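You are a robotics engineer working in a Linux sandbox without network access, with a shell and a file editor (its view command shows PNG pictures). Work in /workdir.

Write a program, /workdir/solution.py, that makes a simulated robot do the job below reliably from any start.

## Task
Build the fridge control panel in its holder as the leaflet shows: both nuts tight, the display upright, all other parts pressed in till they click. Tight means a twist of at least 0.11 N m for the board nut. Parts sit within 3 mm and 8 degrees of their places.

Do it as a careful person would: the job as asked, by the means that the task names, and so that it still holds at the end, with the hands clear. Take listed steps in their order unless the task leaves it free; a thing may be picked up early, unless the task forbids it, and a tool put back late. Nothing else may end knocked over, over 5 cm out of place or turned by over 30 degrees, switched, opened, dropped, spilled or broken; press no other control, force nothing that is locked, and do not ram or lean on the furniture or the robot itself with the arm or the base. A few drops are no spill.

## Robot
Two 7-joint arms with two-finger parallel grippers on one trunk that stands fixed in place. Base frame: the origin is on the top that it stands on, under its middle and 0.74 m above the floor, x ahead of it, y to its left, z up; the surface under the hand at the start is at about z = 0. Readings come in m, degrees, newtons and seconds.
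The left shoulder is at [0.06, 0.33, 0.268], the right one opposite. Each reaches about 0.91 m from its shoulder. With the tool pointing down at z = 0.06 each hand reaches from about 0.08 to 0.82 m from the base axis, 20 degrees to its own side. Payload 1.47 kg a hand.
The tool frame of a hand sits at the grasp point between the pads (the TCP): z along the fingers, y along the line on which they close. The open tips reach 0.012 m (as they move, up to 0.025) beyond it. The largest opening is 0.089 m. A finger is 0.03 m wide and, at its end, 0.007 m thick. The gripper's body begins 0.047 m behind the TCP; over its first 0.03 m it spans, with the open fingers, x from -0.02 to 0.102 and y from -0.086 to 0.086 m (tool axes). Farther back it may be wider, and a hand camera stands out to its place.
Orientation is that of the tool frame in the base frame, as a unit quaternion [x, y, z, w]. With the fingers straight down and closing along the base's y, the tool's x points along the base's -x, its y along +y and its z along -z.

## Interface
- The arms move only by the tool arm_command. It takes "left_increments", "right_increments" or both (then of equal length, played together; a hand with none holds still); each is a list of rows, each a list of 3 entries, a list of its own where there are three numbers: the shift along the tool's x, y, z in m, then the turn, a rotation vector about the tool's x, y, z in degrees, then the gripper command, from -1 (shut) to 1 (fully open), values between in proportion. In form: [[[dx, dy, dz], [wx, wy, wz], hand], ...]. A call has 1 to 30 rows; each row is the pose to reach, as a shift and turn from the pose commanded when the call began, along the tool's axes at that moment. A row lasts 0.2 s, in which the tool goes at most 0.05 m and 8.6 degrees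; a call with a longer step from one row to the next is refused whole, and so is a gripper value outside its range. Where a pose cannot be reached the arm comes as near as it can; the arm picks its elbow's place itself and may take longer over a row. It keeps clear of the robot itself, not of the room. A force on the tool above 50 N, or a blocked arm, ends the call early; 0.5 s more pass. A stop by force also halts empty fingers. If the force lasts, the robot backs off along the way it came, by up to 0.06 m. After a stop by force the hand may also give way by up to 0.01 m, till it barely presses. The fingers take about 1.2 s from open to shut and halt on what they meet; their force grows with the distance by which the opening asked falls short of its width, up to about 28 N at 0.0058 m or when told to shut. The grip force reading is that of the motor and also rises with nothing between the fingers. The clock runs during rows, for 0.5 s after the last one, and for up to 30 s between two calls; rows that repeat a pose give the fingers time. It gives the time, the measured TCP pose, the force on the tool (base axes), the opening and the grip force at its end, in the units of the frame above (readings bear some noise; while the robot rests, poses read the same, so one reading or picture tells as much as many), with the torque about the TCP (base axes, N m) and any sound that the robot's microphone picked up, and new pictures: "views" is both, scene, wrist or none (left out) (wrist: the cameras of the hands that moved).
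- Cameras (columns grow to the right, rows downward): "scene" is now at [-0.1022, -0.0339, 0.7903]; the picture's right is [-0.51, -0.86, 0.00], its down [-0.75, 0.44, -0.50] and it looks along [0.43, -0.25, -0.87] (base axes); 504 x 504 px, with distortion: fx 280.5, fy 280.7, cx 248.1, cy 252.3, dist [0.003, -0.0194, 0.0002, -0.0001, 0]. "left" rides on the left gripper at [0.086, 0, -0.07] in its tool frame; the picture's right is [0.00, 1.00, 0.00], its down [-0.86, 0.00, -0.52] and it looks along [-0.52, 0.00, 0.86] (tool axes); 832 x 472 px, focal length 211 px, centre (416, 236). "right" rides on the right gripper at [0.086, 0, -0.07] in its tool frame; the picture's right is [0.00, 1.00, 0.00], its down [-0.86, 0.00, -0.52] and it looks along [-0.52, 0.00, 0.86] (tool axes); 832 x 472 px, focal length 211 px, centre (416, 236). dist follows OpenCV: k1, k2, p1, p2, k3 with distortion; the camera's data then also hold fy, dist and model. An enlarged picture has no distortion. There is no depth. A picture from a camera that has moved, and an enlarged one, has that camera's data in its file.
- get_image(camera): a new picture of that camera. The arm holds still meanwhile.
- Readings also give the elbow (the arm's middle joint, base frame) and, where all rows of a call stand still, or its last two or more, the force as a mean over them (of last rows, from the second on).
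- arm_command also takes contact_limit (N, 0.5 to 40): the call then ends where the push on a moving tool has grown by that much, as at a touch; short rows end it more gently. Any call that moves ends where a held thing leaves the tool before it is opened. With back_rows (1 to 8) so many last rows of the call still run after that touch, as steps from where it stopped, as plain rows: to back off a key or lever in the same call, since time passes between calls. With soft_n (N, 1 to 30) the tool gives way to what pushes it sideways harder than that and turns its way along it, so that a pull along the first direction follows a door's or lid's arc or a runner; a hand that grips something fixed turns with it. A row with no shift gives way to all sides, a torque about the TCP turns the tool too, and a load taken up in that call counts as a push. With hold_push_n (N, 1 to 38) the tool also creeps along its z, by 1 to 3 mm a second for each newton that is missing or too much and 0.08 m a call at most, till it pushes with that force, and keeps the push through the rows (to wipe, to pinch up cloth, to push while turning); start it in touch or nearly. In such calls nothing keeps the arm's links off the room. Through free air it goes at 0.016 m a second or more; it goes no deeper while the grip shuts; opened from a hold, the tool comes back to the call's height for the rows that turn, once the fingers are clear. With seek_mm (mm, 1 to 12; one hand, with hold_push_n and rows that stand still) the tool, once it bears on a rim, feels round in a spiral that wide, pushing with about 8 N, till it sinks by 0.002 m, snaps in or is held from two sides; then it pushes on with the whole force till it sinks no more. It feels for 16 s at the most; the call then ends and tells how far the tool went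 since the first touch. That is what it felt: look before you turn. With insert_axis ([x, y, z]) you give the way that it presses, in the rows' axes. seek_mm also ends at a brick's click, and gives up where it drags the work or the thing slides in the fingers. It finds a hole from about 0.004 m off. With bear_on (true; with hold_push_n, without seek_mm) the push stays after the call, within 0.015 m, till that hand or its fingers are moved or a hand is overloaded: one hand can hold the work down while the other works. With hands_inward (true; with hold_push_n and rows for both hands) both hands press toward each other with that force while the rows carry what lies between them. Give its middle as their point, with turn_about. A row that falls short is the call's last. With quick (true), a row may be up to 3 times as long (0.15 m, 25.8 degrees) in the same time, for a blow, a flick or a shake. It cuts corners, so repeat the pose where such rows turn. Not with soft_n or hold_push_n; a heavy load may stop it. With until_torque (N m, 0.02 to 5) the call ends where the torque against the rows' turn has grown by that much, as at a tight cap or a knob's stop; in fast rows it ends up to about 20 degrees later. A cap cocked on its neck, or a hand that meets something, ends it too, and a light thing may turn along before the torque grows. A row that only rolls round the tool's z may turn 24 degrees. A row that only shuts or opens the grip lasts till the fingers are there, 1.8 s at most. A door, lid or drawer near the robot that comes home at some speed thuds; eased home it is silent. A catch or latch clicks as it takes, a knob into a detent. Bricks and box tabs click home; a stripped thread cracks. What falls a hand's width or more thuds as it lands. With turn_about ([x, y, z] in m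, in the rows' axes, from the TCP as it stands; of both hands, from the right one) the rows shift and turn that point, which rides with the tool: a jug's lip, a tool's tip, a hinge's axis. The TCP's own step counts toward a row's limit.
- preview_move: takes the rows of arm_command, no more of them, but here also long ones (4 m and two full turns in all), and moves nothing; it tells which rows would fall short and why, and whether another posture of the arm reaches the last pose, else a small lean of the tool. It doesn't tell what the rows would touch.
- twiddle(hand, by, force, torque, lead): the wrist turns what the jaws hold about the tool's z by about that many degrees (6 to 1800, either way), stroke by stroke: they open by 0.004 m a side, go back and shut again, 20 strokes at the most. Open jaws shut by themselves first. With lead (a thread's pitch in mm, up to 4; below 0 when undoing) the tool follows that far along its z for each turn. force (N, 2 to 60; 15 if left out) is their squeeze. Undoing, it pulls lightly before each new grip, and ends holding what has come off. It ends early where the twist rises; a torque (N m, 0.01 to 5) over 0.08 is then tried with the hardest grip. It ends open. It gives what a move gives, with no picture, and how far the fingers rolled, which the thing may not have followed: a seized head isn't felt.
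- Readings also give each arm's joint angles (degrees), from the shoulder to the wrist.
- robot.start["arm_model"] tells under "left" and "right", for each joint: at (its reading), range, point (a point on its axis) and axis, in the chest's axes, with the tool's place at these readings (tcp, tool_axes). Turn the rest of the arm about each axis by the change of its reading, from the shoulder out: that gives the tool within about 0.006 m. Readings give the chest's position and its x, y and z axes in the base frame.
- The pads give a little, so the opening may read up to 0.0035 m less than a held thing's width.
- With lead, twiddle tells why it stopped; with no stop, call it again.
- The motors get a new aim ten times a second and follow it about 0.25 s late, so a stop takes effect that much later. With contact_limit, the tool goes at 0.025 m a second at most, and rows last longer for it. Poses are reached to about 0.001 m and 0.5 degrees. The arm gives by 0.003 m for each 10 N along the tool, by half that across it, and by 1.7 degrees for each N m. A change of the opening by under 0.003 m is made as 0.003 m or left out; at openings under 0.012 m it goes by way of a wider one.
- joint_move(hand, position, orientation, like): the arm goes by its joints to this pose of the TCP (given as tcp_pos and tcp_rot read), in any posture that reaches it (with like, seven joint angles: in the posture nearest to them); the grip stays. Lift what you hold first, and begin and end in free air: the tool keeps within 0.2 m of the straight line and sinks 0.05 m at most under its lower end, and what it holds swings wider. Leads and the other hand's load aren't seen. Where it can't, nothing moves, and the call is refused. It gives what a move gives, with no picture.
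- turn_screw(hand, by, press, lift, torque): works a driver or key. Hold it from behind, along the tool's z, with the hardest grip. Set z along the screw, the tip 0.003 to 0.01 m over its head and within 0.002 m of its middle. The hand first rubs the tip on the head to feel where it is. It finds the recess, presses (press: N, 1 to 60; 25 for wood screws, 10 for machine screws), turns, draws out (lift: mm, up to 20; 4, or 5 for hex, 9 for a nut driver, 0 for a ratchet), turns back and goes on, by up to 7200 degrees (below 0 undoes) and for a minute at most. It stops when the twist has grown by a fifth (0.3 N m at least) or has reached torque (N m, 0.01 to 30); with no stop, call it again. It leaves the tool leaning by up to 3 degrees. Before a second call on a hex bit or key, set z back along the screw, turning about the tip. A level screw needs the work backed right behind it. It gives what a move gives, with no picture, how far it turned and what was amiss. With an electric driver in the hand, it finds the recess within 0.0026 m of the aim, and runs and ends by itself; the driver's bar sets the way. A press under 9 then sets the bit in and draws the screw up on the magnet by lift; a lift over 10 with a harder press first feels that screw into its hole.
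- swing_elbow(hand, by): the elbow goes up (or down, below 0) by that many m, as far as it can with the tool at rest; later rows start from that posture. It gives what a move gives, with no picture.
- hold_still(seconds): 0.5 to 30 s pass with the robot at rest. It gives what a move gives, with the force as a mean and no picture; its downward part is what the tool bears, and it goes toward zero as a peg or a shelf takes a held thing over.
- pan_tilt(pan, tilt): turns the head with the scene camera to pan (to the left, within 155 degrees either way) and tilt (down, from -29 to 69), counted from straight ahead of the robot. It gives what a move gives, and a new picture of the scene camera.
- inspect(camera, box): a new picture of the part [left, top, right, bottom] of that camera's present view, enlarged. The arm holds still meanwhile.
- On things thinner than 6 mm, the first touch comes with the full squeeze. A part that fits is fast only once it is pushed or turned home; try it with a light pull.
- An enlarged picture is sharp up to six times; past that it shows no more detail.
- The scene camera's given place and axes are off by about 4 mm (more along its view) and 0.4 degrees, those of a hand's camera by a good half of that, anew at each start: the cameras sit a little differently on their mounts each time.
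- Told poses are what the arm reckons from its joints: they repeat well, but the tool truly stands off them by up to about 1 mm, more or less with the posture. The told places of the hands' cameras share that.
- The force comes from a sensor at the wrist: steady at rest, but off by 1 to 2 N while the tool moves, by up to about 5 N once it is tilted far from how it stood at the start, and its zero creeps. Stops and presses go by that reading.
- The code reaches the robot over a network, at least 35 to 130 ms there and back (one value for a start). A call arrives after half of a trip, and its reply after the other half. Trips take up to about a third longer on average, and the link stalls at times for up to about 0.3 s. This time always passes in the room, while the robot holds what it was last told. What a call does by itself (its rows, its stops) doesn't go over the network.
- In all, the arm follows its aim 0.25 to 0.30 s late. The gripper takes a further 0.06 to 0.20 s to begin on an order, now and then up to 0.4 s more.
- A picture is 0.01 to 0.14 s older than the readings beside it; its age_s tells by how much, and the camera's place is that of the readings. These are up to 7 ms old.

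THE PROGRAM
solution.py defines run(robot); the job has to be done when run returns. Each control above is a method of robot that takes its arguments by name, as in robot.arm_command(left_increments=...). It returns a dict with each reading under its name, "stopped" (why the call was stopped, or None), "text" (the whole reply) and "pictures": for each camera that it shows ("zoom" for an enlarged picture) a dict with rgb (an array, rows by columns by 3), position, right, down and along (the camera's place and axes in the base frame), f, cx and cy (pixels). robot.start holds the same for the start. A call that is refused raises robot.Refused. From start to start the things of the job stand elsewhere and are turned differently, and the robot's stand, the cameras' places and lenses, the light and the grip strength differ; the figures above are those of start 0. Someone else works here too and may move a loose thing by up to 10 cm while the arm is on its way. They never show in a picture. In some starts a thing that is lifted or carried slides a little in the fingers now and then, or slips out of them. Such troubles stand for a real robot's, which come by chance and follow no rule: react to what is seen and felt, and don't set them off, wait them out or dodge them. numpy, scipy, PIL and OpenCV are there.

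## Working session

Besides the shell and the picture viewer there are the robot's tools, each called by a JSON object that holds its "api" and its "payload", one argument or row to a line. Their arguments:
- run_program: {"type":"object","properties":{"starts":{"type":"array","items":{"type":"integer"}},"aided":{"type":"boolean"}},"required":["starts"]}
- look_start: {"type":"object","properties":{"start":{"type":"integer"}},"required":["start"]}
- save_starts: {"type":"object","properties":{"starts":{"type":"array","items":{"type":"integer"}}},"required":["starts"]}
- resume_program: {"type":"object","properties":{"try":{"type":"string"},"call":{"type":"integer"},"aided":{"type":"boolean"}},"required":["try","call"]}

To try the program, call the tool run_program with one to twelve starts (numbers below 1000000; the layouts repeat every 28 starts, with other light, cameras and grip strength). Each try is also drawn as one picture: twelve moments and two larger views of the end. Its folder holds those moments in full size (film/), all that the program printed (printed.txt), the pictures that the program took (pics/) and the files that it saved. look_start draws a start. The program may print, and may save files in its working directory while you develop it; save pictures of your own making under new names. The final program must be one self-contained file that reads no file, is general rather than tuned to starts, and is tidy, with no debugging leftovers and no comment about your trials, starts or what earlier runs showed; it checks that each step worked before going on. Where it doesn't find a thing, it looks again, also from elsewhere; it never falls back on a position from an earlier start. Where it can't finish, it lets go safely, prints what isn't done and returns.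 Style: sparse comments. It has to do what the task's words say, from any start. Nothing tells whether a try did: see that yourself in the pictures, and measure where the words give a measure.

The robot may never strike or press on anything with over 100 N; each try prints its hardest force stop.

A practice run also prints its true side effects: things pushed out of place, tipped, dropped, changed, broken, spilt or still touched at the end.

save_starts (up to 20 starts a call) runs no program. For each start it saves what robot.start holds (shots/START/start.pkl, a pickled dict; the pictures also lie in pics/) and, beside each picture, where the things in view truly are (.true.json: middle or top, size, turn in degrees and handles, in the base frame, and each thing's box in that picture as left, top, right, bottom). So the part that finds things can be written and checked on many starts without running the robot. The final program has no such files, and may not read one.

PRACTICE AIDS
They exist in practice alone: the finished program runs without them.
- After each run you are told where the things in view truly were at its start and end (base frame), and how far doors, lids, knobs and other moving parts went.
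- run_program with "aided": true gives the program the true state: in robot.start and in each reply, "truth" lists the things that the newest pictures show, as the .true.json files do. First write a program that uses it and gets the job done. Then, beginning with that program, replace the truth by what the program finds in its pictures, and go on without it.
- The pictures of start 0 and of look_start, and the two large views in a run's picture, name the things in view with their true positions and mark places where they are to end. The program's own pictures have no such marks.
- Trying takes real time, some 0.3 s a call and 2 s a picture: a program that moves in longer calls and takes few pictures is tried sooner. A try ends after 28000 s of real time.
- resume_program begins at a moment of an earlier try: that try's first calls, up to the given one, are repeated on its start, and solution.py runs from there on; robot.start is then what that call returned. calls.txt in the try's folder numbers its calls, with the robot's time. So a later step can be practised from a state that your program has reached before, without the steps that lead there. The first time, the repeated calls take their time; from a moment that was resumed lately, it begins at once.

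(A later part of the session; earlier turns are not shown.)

```bash
cd /workdir; cat src/40_bench.py src/35_pilot.py
```

```text
# ---------------------------------------------------------------- getting to know the bench

LOOKOUTS = [  # x, distance from the wall, z, heading, lean
    (0.28, 0.2, 0.28, 180, 0.35), (0.28, 0.5, 0.28, 180, 0.35), (0.41, 0.5, 0.28, 180, 0), (0.41, 0.2, 0.28, 180, 0),
    (0.42, 0.3, 0.22, 90, 0), (0.42, 0.42, 0.22, -90, 0), (0.27, 0.55, 0.22, 90, 0), (0.27, 0.2, 0.22, 0, 0),
    (0.27, 0.4, 0.22, -90, 0)]
FUSE_IN_REST = Pose((0, 0, 11.8 * MM))


class Bench(Pilot):
    """What stands where."""

    def __init__(self, robot):
        super().__init__(robot)
        self.holder, self.board, self.cover, self.fuse_rest, self.fuse, self.display, self.relay, self.buzzer = self.things = [
            Thing(kind) for kind in (HOLDER, BOARD, COVER, FUSE_REST, FUSE, DISPLAY, RELAY, BUZZER)]
        self.nuts, self.caps = [Thing(NUT), Thing(NUT)], [Thing(kind) for kind in CAPS]
        self.things[-1:-1] = self.nuts + self.caps
        self.holder.fitted = True
        self.wall = self.leaflet = self.clutter = None
        self.last_seen = {}
        self.unseen = []  # blocks for what the board has hidden
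        self.ghosts = []  # what was taken for a thing from afar and was none
        self.active = self.left

    @property
    def area(self):
        return (0.03, self.wall + 0.005), (0.64, self.wall + 0.75)

    def furnish(self):
        """Sets the room's blocks; what has not been seen yet counts as taken."""
        self.room = [Block.between((-1, -2, -1), (2, 2, -0.002)), Block.between((-2, -3, -1), (2, self.wall, 2)), *STAND]
        if self.leaflet is None:
            self.room += [Block.between((0.56, -2, 0), (2, 2, 2)), Block.between((0.13, -2, 0), (2, 2, 0.16))]
            return
        beyond = self.area[1][1]
        self.room += [Block.between((-0.215, 0, -0.06), (0.215, 0.31, 0.002), self.leaflet @ LEAFLET_LEAN),
                      Block.between((self.leaflet.p[0] + 0.15, -2, 0), (2, 2, 2)),
                      Block.between((0.15, beyond + 0.02, 0), (2, 2, 0.16)),
                      Block.between((self.leaflet.p[0] - 0.02, beyond - 0.02, 0), (2, 2, 0.3))]

    def prepare(self):
        self.wall = find_wall(self.right.view(self.right.first))
        if self.wall is None:
            self.wall = find_wall(self.right.enlarge((0, 0), (500, 280)))
        if self.wall is None:
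            raise GiveUp('the edge of the bench is not in sight')
        self.furnish()
        for arm in (self.left, self.right):
            arm.tint = bench_tint(arm.view(arm.first), self.wall)
            if not arm.calibrate():
                self.go(arm, [Pose(arm.tool.p + (0, 0.03, 0.02), tool_down(np.pi, (0.4, 0)))])
                if not arm.calibrate():
                    raise GiveUp(f'the {arm.side} camera does not show its fingers')
        self.use(self.right)
        self.survey()

    def park(self, arm):
        ys = (0.33,) if arm is self.left else (self.wall + 0.13, self.wall + 0.18)
        self.go(arm, [Pose((x, y, 0.42), tool_down(np.pi)) for x in (0.33, 0.42) for y in ys])

    def use(self, arm):
        if arm is not self.active:
            self.park(self.active)
            self.active = arm

    def lookouts(self, near=None):
        """Pictures of the bench from above, those from near a pose first."""
        self.use(self.right)
        poses = [Pose((x, self.wall + y, z), tool_down(np.radians(heading), (lean, 0))) for x, y, z, heading, lean in LOOKOUTS]
        if near is not None:
            poses[:4] = sorted(poses[:4], key=lambda pose: np.linalg.norm((pose.p - near.p)[:2]))
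        for pose in poses:
            self.right.set_grip(FULL_OPENING)
            try:
                self.go(self.right, [pose, pose.shifted((0.03, 0, 0.03))])
            except Trouble:
                continue
            yield self.right.enlarge((156, 0), (676, 295)).behind([(Balls(self.left.balls()), Pose())])

    def screened(self, views, margin=4, skip=()):
        """The views without the arms' feet, the leaflet and the things that are known."""
        screens = [(thing.kind.screen(margin), thing.pose) for thing in self.known(skip)]
        screens += [(Shape().solid(circle(0, 0, 140, 12), -1, 20), Pose(arm.chain.shoulder * [1, 1, 0])) for arm in (self.left, self.right)]
        if self.leaflet:
            screens.append((Shape().solid(rectangle(0, 150, 430, 300), 0, 300), self.leaflet))
        return [view.behind(screens) for view in views]

    def detect(self, views, thing, least):
        if thing is self.fuse and self.fuse_rest.pose:
            pose, fit = refine(views, FUSE, self.fuse_rest.pose @ FUSE_IN_REST, 2.5 * MM)
            if fit.score > 0.4 or not thing.strayed:
                thing.pose = pose
                return
        views = self.screened(views, skip=self.things if thing.kind.long else ())
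        for level in (0, 0.02) if thing.strayed and thing.kind.long else [0]:
            found, worth = find(views, thing.forms, *self.area, level)
            if worth > least:
                (thing.kind, thing.pose), least = found, worth

    def detect_on_top(self, views, thing, least):
        """Looks for a small thing on the long ones."""
        long = [other for other in self.known() if other.kind.long]
        views = self.screened(views, skip=long)
        for other in [other for other in long if not other.fitted] + [other for other in long if other.fitted][-1:]:
            corners = other.pose(other.kind.corners(0.03))
            level = other.pose.p[2] + other.kind.height + 6 * MM * (other is self.holder)
            found, worth = find(views, thing.forms, corners.min(0), corners.max(0), level)
            if worth > least:
                (thing.kind, thing.pose), least = found, worth

    def survey(self):
        views = []
        for view in self.lookouts():
            views.append(view)
            if len(views) < 4:
                continue
            if not self.holder.pose:
                self.detect(views, self.holder, 0.25)
                if not self.holder.pose:
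                    continue
            self.leaflet = self.leaflet or find_leaflet(views[2:], self.holder.pose)
            for thing in self.things:
                if not thing.pose:
                    self.detect(views, thing, 0.2 if thing.kind.long else 0.28)
            if self.leaflet and all(thing.pose for thing in self.things):
                break
        if not self.leaflet:
            raise GiveUp('the holder or the leaflet is not in sight')
        self.clutter = Clutter(self.screened(views, 8), *self.area)
        self.unseen = [Block(self.board.pose, np.array([0.15, 0.03, 0.03]))] if self.board.pose else []
        self.furnish()

    def bears(self, thing, foot):
        """Whether there is something at a place on which a thing could lie."""
        blocks = [block for other in self.known([thing]) for block in other.blocks()]
        return foot[2] < 0.015 or block_gaps(np.r_[foot, 0][None], blocks)[0] < 0.008

    def examine(self, thing, near, radius=0.04):
        """Looks round a pose from two places above it; tells whether the thing is there, and notes how it lies."""
        self.use(self.right)
        arm, views = self.right, []
        spot = Pose.flat(*near.p[:2], min(near.p[2], 0.03), 0)
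        poses = [Pose(spot.p + EZ * (height + 0.6 * radius), tool_down(yaw)) @ Pose(-EX * (ahead - 0.45 * radius))
                 for height, ahead in ((0.08, 0.085), (0.13, 0.1), (0.13, 0.04)) for yaw in np.arange(8) * np.pi / 4]
        for _ in range(2):
            with contextlib.suppress(Trouble):
                self.go(arm, poses)
            views.append(arm.look(spot(np.c_[circle(0, 0, 2 * radius + 0.03, 8), np.zeros(8)])).behind(self.ghosts))
            poses = [arm.tool @ Pose(aside) for aside in (0.05 * EY, -0.05 * EY, 0.05 * EX)]
        bases = [other for other in self.things if other.kind.long or other in (thing, self.fuse_rest)]
        found = find_near(self.screened(views, 1, bases), thing.forms, near, radius, lambda foot: self.bears(thing, foot))
        if found:
            thing.kind, thing.pose = found
            if thing.kind.tipping and abs(wrap(thing.pose.yaw - near.yaw)) > np.pi / 2:
                thing.pose = thing.pose @ HALF_TURN
        return bool(found)

    def search(self, thing):
        """Looks for a thing that is not where it was: close round the place where it was lost, then from higher up."""
        near, long = self.last_seen.get(thing), thing.kind.long
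        thing.strayed = True
        if near and not long and self.examine(thing, near, 0.09):
            return
        views, dismissed = [], list(self.ghosts)
        for view in self.lookouts(near):
            views.append(view)
            if thing is self.fuse:
                self.detect(views, self.fuse_rest, 0.35)
            least = 0.4 if len(views) < 4 else 0.2 if len(views) < 8 else 0.12
            for _ in range(2 * (len(views) > long)):
                fresh = [view.behind(dismissed + [(self.clutter, Pose())] * (len(views) < 7 and not long)) for view in views]
                self.detect(fresh, thing, least)
                if not thing.pose and not long and len(views) > 3:
                    self.detect_on_top(fresh, thing, least)
                if not thing.pose:
                    break
                guess, thing.pose = thing.pose, thing.pose if long else None
                if long or self.examine(thing, guess):
                    return
                dismissed.append((thing.kind.screen(4), guess))
        failure, self.ghosts = Trouble if self.ghosts else GiveUp, []
        raise failure(f'the {thing.kind.name} is nowhere to be seen')

    def close_view(self, arm, points, skip):
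        """A picture of points, without what other things hide."""
        near = [thing for thing in self.known(skip) if thing.kind.long or np.linalg.norm(thing.pose.p - points[0]) < 0.2]
        return arm.look(points).behind([(thing.kind.shape, thing.pose) for thing in near])

    def free_spots(self, thing, count):
        """Bare places of the bench near a thing, where the right hand works with ease."""
        low, high = self.area
        spots = ground(np.arange(0.12, 0.48, 0.01), np.arange(low[1] + 0.07, high[1] - 0.05, 0.01), 0).reshape(-1, 3)
        blocks = self.room[1:] + self.unseen + [block for other in self.known([thing]) for block in other.blocks()]
        gaps = np.minimum(self.clutter.gap(spots), block_gaps(np.c_[spots + EZ * MM, np.zeros(len(spots))], blocks))
        gaps -= thing.kind.size[0] * MM / 2
        radius, stretch = (np.linalg.norm((spots - arm.chain.shoulder)[:, :2], axis=1) for arm in (self.right, self.active))
        cost = np.linalg.norm(spots - thing.pose.p, axis=1) + 8 * np.maximum(0.035 - gaps, 0)
        cost += 5 * np.maximum(0.27 - radius, 0) + 5 * np.maximum(stretch - 0.6, 0)
        chosen = []
        for index in np.argsort(cost):
            if len(chosen) < count and gaps[index] > 0.012 and all(np.linalg.norm(spots[index] - spot) > 0.05 for spot in chosen):
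                chosen.append(spots[index])
        return chosen


@dataclass(eq=False)
class Thing:
    """pose is None while its place is not known; grip is the one in use.

    fitted: it is part of the panel. strayed: it has been lost from sight, so it may have tumbled.
    """
    kind: Kind
    pose: Pose = None
    grip: Grip = None
    fitted: bool = False
    strayed: bool = False

    @property
    def width(self):
        return self.grip.width * MM

    @property
    def opening(self):
        return self.width + self.grip.spare * MM

    @property
    def pinched(self):
        """Its pose once the pads have shut on it: they take away a slight roll, and any in a grip that levels."""
        if not self.kind.propped or self.pose.tilt > 0.14 and not self.grip.levels:
            return self.pose
        pivot = EZ * (self.grip.tip + 7) * MM * self.grip.levels
        return self.pose @ Pose(pivot, turn(EX * -np.arcsin(self.pose.R[2, 1]))) @ Pose(-pivot)

    @property
    def forms(self):
        """The ways in which it may stand; only the display shows whether it is upside down."""
        if self.strayed and self.kind is COVER:
            return [PROPPED_COVER]
        if not self.strayed or self.kind.name not in FORMS:
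            return [self.kind]
        upright, lying, inverted = FORMS[self.kind.name]
        return [upright, lying, inverted] if upright is DISPLAY else [inverted if self.kind is inverted else upright, lying]

    def blocks(self):
        boxes = self.kind.boxes or [(0, *self.kind.size)]
        return [Block(self.pose @ Pose((x * MM, 0, size[2] * MM / 2)), np.array(size) * MM / 2) for x, *size in boxes]


class Pilot:
    """Moves the arms clear of the room, the things on the bench and each other."""

    def __init__(self, robot):
        self.link = Link(robot)
        self.left, self.right = Arm(self.link, 'left'), Arm(self.link, 'right')
        self.random = np.random.default_rng(1)
        self.room, self.things = [], []

    def known(self, skip=()):
        return [thing for thing in self.things if thing.pose and thing not in skip]

    def other(self, arm):
        return self.left if arm is self.right else self.right

    def space(self, arm, skip=(), opening=None, load=None, air=0.0):
        """The arm's free space; with air, it is for travel and keeps above what may lie about unseen."""
        blocks = [block for thing in self.known(skip) for block in thing.blocks()]
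        blocks += [Block.between((0.13, -2, 0), (2, 2, 0.022))] * bool(air)
        return Space(arm.chain, self.room, blocks, self.other(arm).balls(), arm.opening if opening is None else opening, load, air)

    def drive(self, arm, space, postures, check, stride=0.6):
        """Goes through postures, in short strides where the robot refuses a long one; tells whether the way stayed free."""
        for posture in postures:
            begin = arm.joints
            count = int(space.distance(begin, posture) / stride) + 1
            for k in range(1, count + 1):
                aim = begin + (posture - begin) * k / count
                if not space.passable(arm.joints, aim, min(0, *space.clearance(np.array([arm.joints, aim]))) - 3 * MM):
                    return False
                try:
                    arm.swing(aim)
                except Refusal:
                    if stride < 0.2 or not self.drive(arm, space, [aim], check, 0.13):
                        space.barred.append(((arm.joints + aim) / 2, 0.4 * space.distance(arm.joints, aim)))
                        return False
                check()
        return True

    def travel(self, arm, space, goals, check=lambda: None):
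        """Goes to the first of the postures to which there is a way; returns its index."""
        tried = []
        for index, goal in enumerate(goals):
            if len(tried) < 5 and all(space.distance(goal, before) > 0.3 for before in tried):
                tried.append(goal)
                for _ in range(8):
                    route = space.route(arm.joints, goal, self.random)
                    if route is None:
                        break
                    if self.drive(arm, space, route, check):
                        return index
        raise NoWay(f'there is no free way for the {arm.side} arm')

    def go(self, arm, poses):
        """Takes the empty hand to one of the tool poses."""
        space = self.space(arm, air=0.008)
        postures = space.postures(poses, arm.joints)[0]
        if not len(postures):
            raise Trouble(f'a place is out of reach of the {arm.side} arm')
        self.travel(arm, space, postures[np.argsort(space.strain(postures) + 0.5 * space.distance(postures, arm.joints))])
```

```bash
cd /workdir; cat src/00_head.py src/12_shapes.py src/14_kinds.py
```

```text
"""Builds the fridge control panel: board, nuts, fuse, buzzer, relay, display, cover, key caps."""
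import contextlib
import copy
import itertools
from dataclasses import dataclass, replace

import cv2
import numpy as np
from scipy.optimize import minimize
from scipy.sparse.csgraph import dijkstra
from scipy.spatial.transform import Rotation

MM = 0.001
EX, EY, EZ = np.eye(3)


class Trouble(Exception):
    """A step did not work; it may be tried again."""


class Refusal(Trouble):
    """The robot did not take a call."""


class NoWay(Trouble):
    """An arm cannot get to a place."""


class Misfit(Trouble):
    """A part does not go home."""


class Stuck(Trouble):
    """A part cannot be lifted, for it is fast in the panel."""


class GiveUp(Exception):
    """The job cannot be finished."""


# ---------------------------------------------------------------- geometry

def turn(vector):
    return Rotation.from_rotvec(vector).as_matrix()


def turn_vector(matrix):
    return Rotation.from_matrix(matrix).as_rotvec()


def unit(vector):
    return vector / np.linalg.norm(vector, axis=-1, keepdims=True)


def wrap(angle, period=2 * np.pi):
    return (angle + period / 2) % period - period / 2


class Pose:
    def __init__(self, p=(0, 0, 0), R=None):
        self.p = np.array(p, float)
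        self.R = np.eye(3) if R is None else np.array(R, float)

    @staticmethod
    def flat(x, y, z, yaw):
        return Pose((x, y, z), turn(EZ * yaw))

    def __matmul__(self, other):
        return Pose(self.p + self.R @ other.p, self.R @ other.R)

    def __call__(self, points):
        return np.asarray(points) @ self.R.T + self.p

    def inv(self):
        return Pose(-self.R.T @ self.p, self.R.T)

    def shifted(self, by):
        return Pose(self.p + by, self.R)

    def nudged(self, step):
        return Pose(self.p + step[:3], turn(step[3:6]) @ self.R)

    def step_to(self, other):
        return np.r_[other.p - self.p, turn_vector(other.R @ self.R.T)]

    @property
    def yaw(self):
        return np.arctan2(self.R[1, 0], self.R[0, 0])

    @property
    def tilt(self):
        return np.arccos(np.clip(self.R[2, 2], -1, 1))




# ---------------------------------------------------------------- the things of the job (mm; x along the panel, z = 0 at the foot)

STUDS, KEYS = (-138, 138), (52, 78, 104)
MARK = 1  # tag of the edges that tell one end of a thing from the other


def arrow(tip, base, y):
    return np.array([[tip, y], [base, y - 3.9], [base, y + 3.9]])


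def finger_shape(opening):
    """Both fingers in the tool frame."""
    finger = Shape(1.0).prism(rectangle(0, 1.025, 31.55, 2.05), 0.87, 39.2, -BRIGHT, bevel=0.2)
    finger.prism(rectangle(0, 4.43, 30.9, 4.76), 2.8, 40.9, -BRIGHT).prism(rectangle(0, 10.35, 14.5, 7.05), 11.7, 34, -BRIGHT)
    tips = Pose((0.87 * MM, 0, tip_depth(opening)), turn(EX * np.pi))
    shape = Shape(1.0)
    for side in (0, np.pi):
        shape.add(finger, tips @ Pose(R=turn(EZ * side)) @ Pose((0, opening / 2, 0)))
    return shape.done()


def hand_screen(opening):
    """What the hand hides from its own camera, in the tool frame."""
    gap, tip = opening / 2 / MM, tip_depth(opening) / MM
    links = Shape().solid(np.array([[8, -75], [52, -75], [gap + 20, tip - 32], [gap, tip - 32]]), -13, 13)
    half = Shape().solid(rectangle(0, gap + 3.5, 34, 8.4), tip - 42, tip + 0.3)
    half.solid(rectangle(0, gap + 10, 18, 10), tip - 42, tip - 10).add(links, Pose(R=np.c_[EY, EZ, EX]))
    return Shape().solid(rectangle(0, 0, 80, 110), -150, -50).add(half).add(half, Pose(R=turn(EZ * np.pi)))


def plate_shape():
    shape = Shape(2.5).patch(arrow(-149.6, -134.9, -17.1), 23.3, RED, MARK).solid(rectangle(0, 0, 326, 62), 0, 18)
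    for side, stud in zip((-1, 1), STUDS):
        shape.patch(rectangle(0, side * 11, 250, 5.6), 25.6).patch(circle(stud, 0, 17.9, 24), 25.9)
        shape.prism(circle(stud, 0, 5.1, 12), 26, 38, foot=False)
    return shape.done()


def holder_shape():
    return Shape(2.5).socket(rectangle(0, 0, 328.1, 63.8), rectangle(0, 0, 341.4, 76.9), 0, 19.2).add(plate_shape()).done()


def board_shape():
    shape = Shape().prism(rectangle(0, 0, 300, 42), 0, 2, GREEN).patch(arrow(-149, -134.4, -16.2), 2, RED, MARK)
    for x in (-67, -57, -35.5, -28.5, -4, 28):
        shape.patch(rectangle(x, 0, 2.7, 8.4), 2, RED)
    for x in STUDS:
        shape.patch(circle(x, 0, 6.9, 12), 2, -GREEN)
    shape.socket(rectangle(-62, 0, 21.3, 21.3), rectangle(-62, 0, 26.1, 26.1), 2, 7, MARK)
    shape.socket(circle(-32, 0, 17.2, 24), circle(-32, 0, 23.4, 24), 2, 7, MARK)
    shape.socket(rectangle(12, 0, 49.3, 25.3), rectangle(12, 0, 54.1, 30.1), 2, 7)
    for x in KEYS:
        shape.prism(rectangle(x, 0, 11.5, 11.5), 2, 7, -GREEN).solid(circle(x, 0, 5, 8), 7, 26)
    for x in (-112.7, -83.3):
        shape.prism(rectangle(x, 0, 11, 13.6), 2, 13.3, -GREEN)
    return shape.done()


def fuse_shape():
    tube = Shape(1.0).prism(circle(0, 0, 6.5, 24), -16, 16)
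    shape = Shape(1.0).add(tube, Pose((0, 0, 3 * MM), turn(EY * np.pi / 2)))
    for side in (-1, 1):
        shape.line((side * 9.7, -2, 5.7), (side * 9.7, 2, 5.7), -side * EX)
    return shape.done()


def fuse_rest_shape():
    shape = Shape(1.5).prism(rectangle(0, 0, 50, 30), 0, 2.7, RED)
    for x, y in itertools.product((-12, 12), (-7.4, 7.4)):
        shape.prism(rectangle(x, y, 8, 7), 2.7, 13.8, foot=False, creases=True)
    return shape.done()


def display_shape():
    shape = Shape(1.5).prism(rectangle(0, 0, 48, 24), 0, 18, -BRIGHT, creases=True, bevel=0.45)
    return shape.patch(rectangle(0, -9.6, 42.6, 2.5), 18, BRIGHT, MARK).done()


def cover_shape():
    shape = Shape(2.5).prism(rectangle(0, 0, 320, 56), 0, 33.8, creases=True)
    shape.patch(rectangle(12, 0, 48.5, 25.5), 33.8, -BRIGHT)
    for x in KEYS:
        shape.patch(circle(x, 0, 17.1, 24), 33.8, -BRIGHT, MARK)
    return shape.done()


def nut_shape():
    return Shape(1.0).prism(circle(0, 0, 20.1), 0, 11, YELLOW, bevel=0.45).patch(circle(0, 0, 4.9, 12), 11, -BRIGHT).done()


def round_shape(diameter, height, colour, bevel):
    return Shape(1.0).prism(circle(0, 0, diameter), 0, height, colour, bevel=bevel).done()


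def relay_shape():
    return Shape(1.0).prism(rectangle(0, 0, 20, 20), 0, 18, BLUE, creases=True, bevel=0.35).done()


LEAFLET_LEAN = Pose(R=turn(EX * np.radians(62)))


def leaflet_shape():
    """The ruled sheet, which leans back from its foot."""
    sheet = Shape(8.0).patch(rectangle(0, 148.5, 420, 297), 0)
    for x in (-202, -121.5, -40.5, 40.5, 121.5, 202):
        sheet.line((x, 8, 0), (x, 272, 0), EX)
    for y in (8, 140, 272):
        sheet.line((-202, y, 0), (202, y, 0), EY)
    return Shape(8.0).add(sheet, LEAFLET_LEAN).done()


def hue_of(rgb):
    """Hue in degrees from red toward yellow, and saturation."""
    red, green, blue = np.moveaxis(rgb / (rgb.sum(-1, keepdims=True) + 15), -1, 0)
    across, along = (red + green) / 2 - blue, 0.866 * (red - green)
    return np.degrees(np.arctan2(across, along)), np.hypot(across, along)


def coloured(hue, width, strong, too_strong=9.0):
    def likeness(rgb, _cell):
        found, saturation = hue_of(rgb)
        match = np.exp(-(wrap(found - hue, 360) / width) ** 2 - (saturation / too_strong) ** 4)
        return match * np.clip(1.4 * saturation / strong - 0.4, 0, 1)
    return likeness


def black(rgb, cell):
    light = rgb.mean(2) + 5
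    around = cv2.morphologyEx(light, cv2.MORPH_CLOSE, np.ones((int(0.02 / cell) * 2 + 1,) * 2))
    return np.clip(np.log(around / light) / 0.7 - 0.15, 0, 1) * np.clip(2 - hue_of(rgb)[1] / 0.09, 0, 1)


def cream(rgb, _cell):
    hue, saturation = hue_of(rgb)
    return np.clip(saturation * np.sin(np.radians(hue)) / 0.035, -1, 1.3) * np.exp(-(saturation / 0.08) ** 4)


def digits(rgb, cell):
    dark = black(rgb, cell)
    return np.minimum(dark + 2 * cv2.blur(dark, (9, 9)) * coloured(140, 30, 0.08)(rgb, cell), 1)


def white(rgb, _cell):
    light = rgb.mean(2) + 5
    around = cv2.morphologyEx(light, cv2.MORPH_OPEN, np.ones((7, 7)))
    return np.clip(np.log(light / around) / 0.3, 0, 1) * np.clip(2 - hue_of(rgb)[1] / 0.04, 0, 1)


@dataclass(frozen=True)
class Grip:
    """The width between the pads, their place along a thing and the height of their tips, in mm.

    heading: 0 across the thing, 90 from end to end. spare: by how much the fingers open wider.
    levels: the hand stays upright, and a thing that lies aslant turns level between the pads.
    """
    width: float
    along: float
    tip: float
    heading: float = 0
    spare: float = 13
    levels: bool = False


@dataclass(eq=False)
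class Kind:
    """A sort of thing; all lengths are in mm.

    turns: in how many ways it looks the same, 0 if round. rim: the wall of a hollow thing.
    propped: it may lie on something, aslant. boxes: their place along it and size, if one box is too coarse.
    tipping: the grip by which a thing that has fallen over is given a quarter turn.
    """
    name: str
    shape: Shape
    size: tuple
    likeness: object
    turns: int = 0
    grips: list = ()
    rim: float = 0.0
    propped: bool = False
    boxes: tuple = ()
    tipping: Grip = None

    @property
    def long(self):
        return self.size[0] > 100

    @property
    def height(self):
        return self.size[2] * MM

    def corners(self, more=0.0):
        length, width = np.array(self.size[:2]) * MM / 2 + more
        return np.array(list(itertools.product((-length, length), (-width, width), (0, self.height))))

    def screen(self, more):
        return Shape().solid(rectangle(0, 0, self.size[0] + 2 * more, self.size[1] + 2 * more), -1, self.size[2] + more / 2)


def quarter_turns(kind, count):
    """How a thing stands on the bench after quarter turns, each of which takes its +x side down."""
    R = turn(EY * count * np.pi / 2)
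    return Pose(EZ * (np.abs(R[2]) @ kind.size) * MM / 2, R) @ Pose(-EZ * kind.height / 2)


def fallen(kind, count):
    """A small thing that has gone over its long edge: by two quarter turns it is upside down, by three on its side."""
    across = Pose(R=turn(EZ * np.pi / 2))
    frame = quarter_turns(replace(kind, size=np.abs(across.R) @ kind.size), count) @ across
    length, width, height = np.abs(frame.R) @ kind.size
    turns, tipping = (kind.turns and max(kind.turns, 2), (0, height - 5.5)) if count == 2 else (1, (5.5 - length / 2, height / 2))
    return Kind(kind.name, Shape(kind.shape.spacing).add(kind.shape, frame).done(), (length, width, height), kind.likeness,
                turns, [Grip(width, 0, height / 2 - 3.5), Grip(length, 0, height / 2 - 3.5, 90)], tipping=Grip(width, *tipping))


HOLDER = Kind('holder', holder_shape(), (342, 78, 20), coloured(50, 20, 0.07, 0.2), 1, rim=8,
              boxes=((0, 342, 78, 20), (0, 310, 47, 26), (0, 380, 22, 5), (-138, 6, 6, 39), (138, 6, 6, 39)))
BOARD = Kind('board', board_shape(), (300, 42, 2), coloured(177, 22, 0.1), 1,
             [Grip(30.1, 4, 3), Grip(26.1, -62, 3), Grip(11.5, 78, 3), Grip(5, 52, 12, levels=True), Grip(5, 104, 12, levels=True)],
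             propped=True, boxes=((0, 300, 42, 2), (78, 64, 12, 26), (-98, 41, 14, 14), (-18, 114, 30, 7)))
COVER = Kind('cover', cover_shape(), (320, 56, 34), cream, 1, [Grip(56, along, 21) for along in (0, -70, 70)])
FUSE_REST = Kind('fuse rest', fuse_rest_shape(), (50, 30, 14), coloured(50, 20, 0.07, 0.18), 2, boxes=((0, 50, 30, 3), (0, 32, 22, 14)))
FUSE = Kind('fuse', fuse_shape(), (32, 6.2, 6), white, 2, [Grip(6.2, 0, -0.5), Grip(32, 0, -0.5, 90)])
DISPLAY = Kind('display', display_shape(), (48, 24, 18), digits, 1, [Grip(24, 0, 8), Grip(48, 0, 8, 90)])
RELAY = Kind('relay', relay_shape(), (20, 20, 18), coloured(-104, 9, 0.2), 4, [Grip(20, 0, 8)])
BUZZER = Kind('buzzer', round_shape(16, 17, -BRIGHT, 0.35), (16, 16, 17), black, 0, [Grip(16, 0, 8)])
NUT = Kind('nut', nut_shape(), (20, 20, 11), coloured(71, 9, 0.2), 0, [Grip(20, 0, 3)])
CAPS = [Kind(f'{name} cap', round_shape(15, 15.3, colour, 0), (15, 15, 16), likeness, 0, [Grip(15, 0, 8.5)])
        for name, colour, likeness in (('orange', ORANGE, coloured(52, 11, 0.25)), ('blue', BLUE, coloured(-117, 9, 0.2)),
                                       ('green', GREEN, coloured(150, 18, 0.16)))]
FORMS = {kind.name: (kind, fallen(kind, 3), fallen(kind, 2)) for kind in (DISPLAY, RELAY, BUZZER, NUT, *CAPS)}
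PROPPED_COVER = replace(COVER, propped=True)
PLATE, LEAFLET = plate_shape(), leaflet_shape()
STUD = Shape(1.0).prism(circle(0, 0, 5.1, 24), 0, 10.3, -GREEN, foot=False, bevel=0.2).done()
STEM = Shape(1.0).patch(circle(0, 0, 5, 24), 0, BRIGHT).done()
NUT_PAIR = Shape(1.0).add(NUT.shape, Pose((STUDS[0] * MM, 0, 28.5 * MM))).add(NUT.shape, Pose((STUDS[1] * MM, 0, 28.5 * MM))).done()
HALF_TURN = Pose(R=turn(EZ * np.pi))
```

```bash
cd /workdir; cat src/30_arm.py src/25_space.py
```

```text
# ---------------------------------------------------------------- driving an arm

FULL_OPENING = 0.0887
GIVE = 0.3 * MM  # for each newton along the tool; half of it across
MOUNT_SPREAD = np.array([3, 3, 6, 5, 5, 5]) * MM


def straight(start, end, step=0.04, angle=0.12):
    """Evenly spaced poses after start, up to end."""
    change = start.step_to(end)
    count = int(max(np.linalg.norm(change[:3]) / step, np.linalg.norm(change[3:]) / angle)) + 1
    return [start.nudged(change * k / count) for k in range(1, count + 1)]


class Link:
    """The robot and its newest readings."""

    def __init__(self, robot):
        self.robot, self.readings, self.sounds = robot, dict(robot.start), []

    def call(self, name, **arguments):
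        try:
            reply = getattr(self.robot, name)(**arguments)
        except self.robot.Refused as refusal:
            raise Refusal(f'{name} was refused: {refusal}') from None
        self.readings.update(reply)
        if reply.get('heard'):
            self.sounds.append(str(reply['heard']))
        return reply


class Arm:
    def __init__(self, link, side):
        self.link, self.side = link, side
        self.chain = Chain(link.robot.start, side)
        self.grip = self.opening
        self.first = link.robot.start['pictures'][side]
        self.eye = self.tool.inv() @ camera_pose(self.first)
        self.mount, self.tint = np.zeros(6), np.ones(3)

    def reading(self, name):
        return np.array(self.link.readings[f'{self.side}_{name}'])

    @property
    def tool(self):
        return Pose(self.reading('tcp_pos'), Rotation.from_quat(self.reading('tcp_rot')).as_matrix())

    @property
    def joints(self):
        return np.radians(self.reading('joint angles'))

    @property
    def force(self):
        return self.reading('contact_force')

    @property
    def opening(self):
        return float(self.reading('opening'))

    def view(self, picture):
        tool = camera_pose(picture) @ self.eye.inv()
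        screens = [(hand_screen(self.opening), tool), (Balls(self.chain.balls(self.joints[None])[0]), Pose())]
        return View(picture, self.mount, self.tint, tool, screens + [block.screen() for block in STAND])

    def enlarge(self, low, high):
        """A new picture that holds a box of the whole view."""
        size = np.array(self.first['rgb'].shape[1::-1])
        low, high = np.clip([low, high], 0, size)
        half = size / 2 * max(((high - low) / size).max(), 1 / 6)
        middle = np.clip((low + high) / 2, half, size - half)
        box = np.rint(np.r_[middle - half, middle + half]).astype(int).tolist()
        return self.view(self.link.call('inspect', camera=self.side, box=box)['pictures']['zoom'])

    def look(self, points):
        pixels = View(self.first).project(points, self.tool @ self.eye @ Pose().nudged(self.mount))
        return self.enlarge(pixels.min(0), pixels.max(0))

    def calibrate(self):
        """Finds how the camera sits on its mount from the sight of the fingers; tells whether it did."""
        sights = []
        for opening in (0.02, 0.05, FULL_OPENING):
            self.set_grip(opening)
            view = self.look(self.tool([(x, y, z) for x, z in ((-0.016, 0.03), (0.016, -0.015)) for y in (-0.06, 0.06)]))
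            view.screens = []
            sights.append((view, finger_shape(self.opening), lambda x, view: (view.tool, view.mounted(x))))
        search = [(5 * MM, MM), (5 * MM, MM), (12 * MM, 2 * MM)] + [(0, 1)] * 3
        fit = fit_edges(sights, np.zeros(6), MOUNT_SPREAD, search, np.array([1.2, 0.8, 0.5, 0.4, 0.3]) * MM)
        if fit.score > 0.4:
            self.mount = fit.x
        return fit.score > 0.4

    def balls(self):
        hand = hand_balls(self.opening)
        return np.vstack([self.chain.balls(self.joints[None])[0], np.c_[self.tool(hand[:, :3]), hand[:, 3]]])

    def command(self, rows, **options):
        """rows: a shift, a turn in degrees and an opening, in the tool's axes."""
        rows = [[np.array(shift, float).tolist(), np.array(degrees, float).tolist(),
                 float(np.clip(2 * opening / FULL_OPENING - 1, -1, 1))] for shift, degrees, opening in rows]
        return self.link.call('arm_command', **{f'{self.side}_increments': rows}, **options)

    def play(self, poses, **options):
        """Runs through tool poses, which count from the measured pose."""
        steps = [self.tool.inv() @ pose for pose in poses]
        return self.command([(step.p, np.degrees(turn_vector(step.R)), self.grip) for step in steps], **options)

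    def move(self, pose, step=0.02, **options):
        distance = np.linalg.norm(pose.p - self.tool.p)
        return self.play(straight(self.tool, pose, max(step, distance / 29)), **options)

    def settle(self, pose):
        """Goes to a pose as closely as the motors' steps allow."""
        for _ in range(4):
            if self.move(pose, contact_limit=12)['stopped']:
                raise Trouble(f'the {self.side} hand has met something')
            miss = np.abs(self.tool.step_to(pose))
            if miss[:2].max() < 0.6 * MM and miss[2] < MM and miss[3:].max() < 0.0055:
                return
        if miss[:3].max() > 2 * MM:
            raise Trouble(f'the {self.side} hand does not get to its place')

    def shift(self, by, step=0.02, **options):
        return self.move(self.tool.shifted(by), step, **options)

    def sink(self, depth, step=0.002, limit=4):
        """Goes down by depth or till it touches twice at one height; returns how far it stopped short."""
        goal, before = self.tool.p[2] - depth, np.inf
        for _ in range(5):
            stopped = self.shift(EZ * (goal - self.tool.p[2]), step, contact_limit=limit)['stopped']
            if not stopped or before - self.tool.p[2] < MM or self.tool.p[2] - goal < MM:
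                break
            before = self.tool.p[2]
        return self.tool.p[2] - goal

        self.grip = opening
        self.play([self.tool] * 3)

    def swing(self, posture):
        """Goes to a posture by the joints."""
        position, rotation = (v[0] for v in self.chain.tcp(posture[None]))
        reply = self.link.call('joint_move', hand=self.side, position=position.tolist(),
                               orientation=Rotation.from_matrix(rotation).as_quat().tolist(),
                               like=np.degrees(posture).tolist())
        if reply['stopped']:
            raise Trouble(f'the {self.side} arm was stopped on its way')


@dataclass
class Block:
    """A box to keep clear of."""
    pose: Pose
    half: np.ndarray

    @staticmethod
    def between(low, high, frame=Pose()):
        return Block(frame @ Pose(np.add(low, high) / 2), np.subtract(high, low) / 2)

    def balls(self, radius):
        counts = np.ceil(self.half / radius).astype(int)
        axes = [np.linspace(-1, 1, n + (n > 1)) * max(h - radius, 0) for h, n in zip(self.half, counts)]
        centres = self.pose(list(itertools.product(*axes)))
        return np.c_[centres, np.full(len(centres), radius)]

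    def screen(self):
        length, width, height = self.half / MM
        return Shape().solid(rectangle(0, 0, 2 * length, 2 * width), -height, height), self.pose


STAND = [  # the camera's pole, its foot and the plate that juts out from it
    Block.between((-0.15, -0.04, 0), (0.01, 0.04, 0.9)), Block.between((-0.05, -0.045, 0), (0.043, 0.045, 0.085)),
    Block.between((0, -0.027, 0.085), (0.075, 0.027, 0.11))]


def block_gaps(balls, blocks):
    """For each ball, its gap to the nearest block."""
    flat = balls.reshape(-1, 4)
    low, high = flat[:, :3].min(0), flat[:, :3].max(0)
    gaps = np.full(len(flat), 0.2)
    for block in blocks:
        extent = np.abs(block.pose.R) @ block.half + 0.12
        if (block.pose.p + extent > low).all() and (block.pose.p - extent < high).all():
            beyond = np.abs((flat[:, :3] - block.pose.p) @ block.pose.R) - block.half
            outside = np.maximum(beyond, 0)
            distance = np.sqrt(np.einsum('ij,ij->i', outside, outside))
            inside = distance == 0
            distance[inside] = beyond[inside].max(1)
            gaps = np.minimum(gaps, distance - flat[:, 3])
    return gaps.reshape(balls.shape[:-1])


def ball_gaps(a, b):
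    products = a[..., :3] @ np.swapaxes(b[..., :3], -1, -2)
    squares = (a[..., :3] ** 2).sum(-1)[..., None] + (b[..., :3] ** 2).sum(-1)[..., None, :] - 2 * products
    return (np.sqrt(np.maximum(squares, 0)) - a[..., 3:] - b[..., None, :, 3]).min((-1, -2))


class Space:
    """The free space of one arm with a given hand opening and load."""
    WEIGHTS = np.array([1, 1, 0.8, 0.8, 0.5, 0.5, 0.2])

    def __init__(self, chain, room, things, other, opening, load=None, air=0.0):
        self.chain, self.room, self.things, self.other, self.air = chain, room, things, other, air
        self.hand = hand_balls(opening) if load is None else np.vstack([hand_balls(opening), load])
        self.barred = []  # postures on ways that the robot has refused, and how far to keep from them
        self.margin = np.where(np.arange(len(self.hand)) < BODY, 0.006, 0.0025)

    def hand_at(self, position, rotation):
        centres = np.einsum('kij,nj->kni', rotation, self.hand[:, :3]) + position[:, None]
        return np.concatenate([centres, np.broadcast_to(self.hand[:, 3:], (*centres.shape[:2], 1))], 2)

    def hand_clearance(self, position, rotation):
        hand = self.hand_at(position, rotation)
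        return (block_gaps(hand, self.room + self.things) - self.margin).min(1) - self.air

    def arm_clearance(self, q):
        arm, hand, link = self.chain.balls(q), self.hand_at(*self.chain.tcp(q)), self.chain.link
        body = hand[:, :BODY]
        return np.min([block_gaps(arm[:, link >= 2], self.room).min(1) - 0.014 - 0.008 * np.minimum(q[:, 2] ** 2, 3),
                       ball_gaps(np.concatenate([arm, body], 1), self.other) - 0.022,
                       ball_gaps(hand, self.other) - 0.004 - self.air,
                       ball_gaps(hand, arm[:, link <= 3]) - 0.004 - self.air,
                       ball_gaps(body, arm[:, link <= 3]) - 0.022,
                       ball_gaps(hand, FEET) - 0.004,
                       ball_gaps(body, FEET) - 0.02,
                       ball_gaps(arm[:, link >= 5], arm[:, link <= 2]) - 0.022,
                       ball_gaps(arm[:, link == 4], arm[:, link <= 1]) - 0.008,
                       ball_gaps(body, arm[:, link == 4]) - 0.008], 0)

    def clearance(self, q):
        gaps = [0.1 * (self.distance(q, posture) - radius) for posture, radius in self.barred]
        return np.min([self.arm_clearance(q), self.hand_clearance(*self.chain.tcp(q)), *gaps], 0)

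    def strain(self, q):
        """How awkward postures are: near things, near joint limits, or with the elbow far out."""
        slack = np.minimum(q - self.chain.limits[0], self.chain.limits[1] - q)
        return ((np.maximum(0.03 - self.arm_clearance(q), 0) / 0.02) ** 2
                + (np.maximum(0.3 - slack, 0) ** 2).sum(1) * 6 + 0.1 * np.sin(q[:, 4]) ** 2 + 0.08 * q[:, 2] ** 2)

    def eased(self, q, position, rotation, steps=(0.12,)):
        """Postures for the tool poses near q, with the elbow swung to where it has more room."""
        q, miss, free = self.chain.reach(q, position, rotation)
        for step in steps:
            tries = np.clip(q + np.array([0, step, -step])[:, None, None] * free, *self.chain.limits).reshape(-1, 7)
            tries, miss, free = self.chain.reach(tries, np.tile(position, (3, 1)), np.tile(rotation, (3, 1, 1)), 2)
            best = (self.strain(tries) + 2000 * miss).reshape(3, -1).argmin(0) * len(q) + np.arange(len(q))
            q, miss, free = tries[best], miss[best], free[best]
        return q, miss < 0.3 * MM

    def postures(self, poses, near):
        """Sound postures for the tool poses, and the index of the pose that each one reaches."""
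        chain, none = self.chain, (np.zeros((0, 7)), np.zeros(0, int))
        position, rotation = np.array([pose.p for pose in poses]), np.array([pose.R for pose in poses])
        index = np.flatnonzero(self.hand_clearance(position, rotation) > 0) if poses else []
        if not len(index):
            return none
        seeds = [(out, lean, -out, 2.3, roll, pitch, 0)
                 for out, lean in ((0, 0), (-1, 0.4), (1, 0.4), (-1, -0.5), (1, -0.5))
                 for roll, pitch in ((0, 0.7), (2.6, -0.5), (-2.6, -0.5))]
        q, index = np.tile(np.vstack([seeds, near]), (len(index), 1)), np.repeat(index, len(seeds) + 1)
        position, rotation = position[index], rotation[index]
        offset = position - chain.shoulder
        q[:, 0] += np.arctan2(offset[:, 1], offset[:, 0]) * chain.axes[0, 2]
        q[len(seeds)::len(seeds) + 1] = near
        for rounds in (0, 3, 3):
            q = chain.reach(q, position, rotation, rounds)[0]
            left = chain.tcp(q)[1].transpose(0, 2, 1) @ rotation
            roll = np.arctan2(left[:, 1, 0] - left[:, 0, 1], left[:, 0, 0] + left[:, 1, 1])
            q[:, 6] = np.clip(wrap(q[:, 6] + roll * np.sign(chain.axes[6] @ chain.tool.R[:, 2])), *chain.limits[:, 6])
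        q, miss, _ = chain.reach(q, position, rotation, 6)
        near_enough = miss < 0.01
        if not near_enough.any():
            return none
        q, reached = self.eased(q[near_enough], position[near_enough], rotation[near_enough], (0.3, 0.3, 0.15))
        sound = reached & (self.clearance(q) > 0)
        return q[sound], index[near_enough][sound]

    def can_roll(self, q, angle):
        """Whether the wrist can roll both ways by an angle."""
        free = np.abs(q[:, 6]) + angle < self.chain.limits[1, 6]
        for share in (-1, -0.6, 0.6, 1):
            free &= self.clearance(q + np.eye(7)[6] * angle * share) > 0
        return free

    def approaches(self, poses, height, near, roll=0.0):
        """Postures from which the hand can sink by height onto tool poses, their strain, and the poses' indices."""
        q, index = self.postures(poses, near)
        if not len(q):
            return q, np.zeros(0), index
        strain, sound = self.strain(q), self.can_roll(q, roll)
        position, rotation = self.chain.tcp(q)
        for share in (1 / 3, 2 / 3, 1):
            before = q
            q, miss, _ = self.chain.reach(q, position + retreat(position, rotation) * height * share, rotation)
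            sound &= (miss < 0.3 * MM) & (self.clearance(q) > 0) & (np.abs(q - before)[:, :3].max(1) < 2.5 * height)
        return q[sound], np.maximum(strain, self.strain(q))[sound], index[sound]

    def distance(self, a, b):
        return np.linalg.norm((a - b) * self.WEIGHTS, axis=-1)

    def passable(self, a, b, least=0.0):
        count = int(self.distance(a, b) / 0.025) + 2
        q = a + np.linspace(0, 1, count + 1)[1:, None] * (b - a)
        return all(self.clearance(part).min() >= least for part in (q[::-6], q))

    def waypoints(self, start, goal):
        """Postures with the hand on and above the straight line between two postures."""
        share, rise = (v.reshape(-1, 1) for v in np.meshgrid(np.linspace(0, 1, 5), (0, 0.02, 0.06, 0.14)))
        ends = self.chain.tcp(np.array([start, goal]))[0]
        q = start + share * (goal - start)
        q, reached = self.eased(q, ends[0] + share * (ends[1] - ends[0]) + rise * EZ, self.chain.tcp(q)[1], (0.2, 0.1))
        return q[reached & (self.clearance(q) > 0)]

    def route(self, start, goal, generator):
        """Postures from start to goal with free straight joint moves between them, or None."""
        least = min(0.0, self.clearance(np.array([start, goal])).min() - 0.5 * MM)
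        if self.passable(start, goal, least):
            return [goal]
        nodes = np.vstack([start, goal, self.waypoints(start, goal)])
        blocked, free = {(0, 1)}, set()
        for scatter in (0, 0.1, 0.2, 0.35, 0.5, 0.8):
            share = np.clip(generator.uniform(-0.2, 1.2, (200, 1)), 0, 1)
            fresh = start + share * (goal - start) + generator.normal(0, scatter, (200, 7))
            fresh = np.clip(fresh, *self.chain.limits)
            nodes = np.vstack([nodes, fresh[self.clearance(fresh) > 0.008][:60 if scatter else 0]])
            lengths = self.distance(nodes[:, None], nodes) + 0.15
            for _ in range(40):
                for i, j in blocked:
                    lengths[i, j] = lengths[j, i] = 0
                before = dijkstra(lengths ** 1.3, indices=1, return_predecessors=True)[1]
                if before[0] < 0:
                    break
                path = [0]
                while path[-1] != 1:
                    path.append(before[path[-1]])
                for edge in zip(path, path[1:]):
                    if edge not in free and not self.passable(*nodes[list(edge)], least if min(edge) < 2 else 0.0):
                        blocked.add(edge)
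                        break
                    free.add(edge)
                else:
                    return list(nodes[path[1:]])
        return None
```

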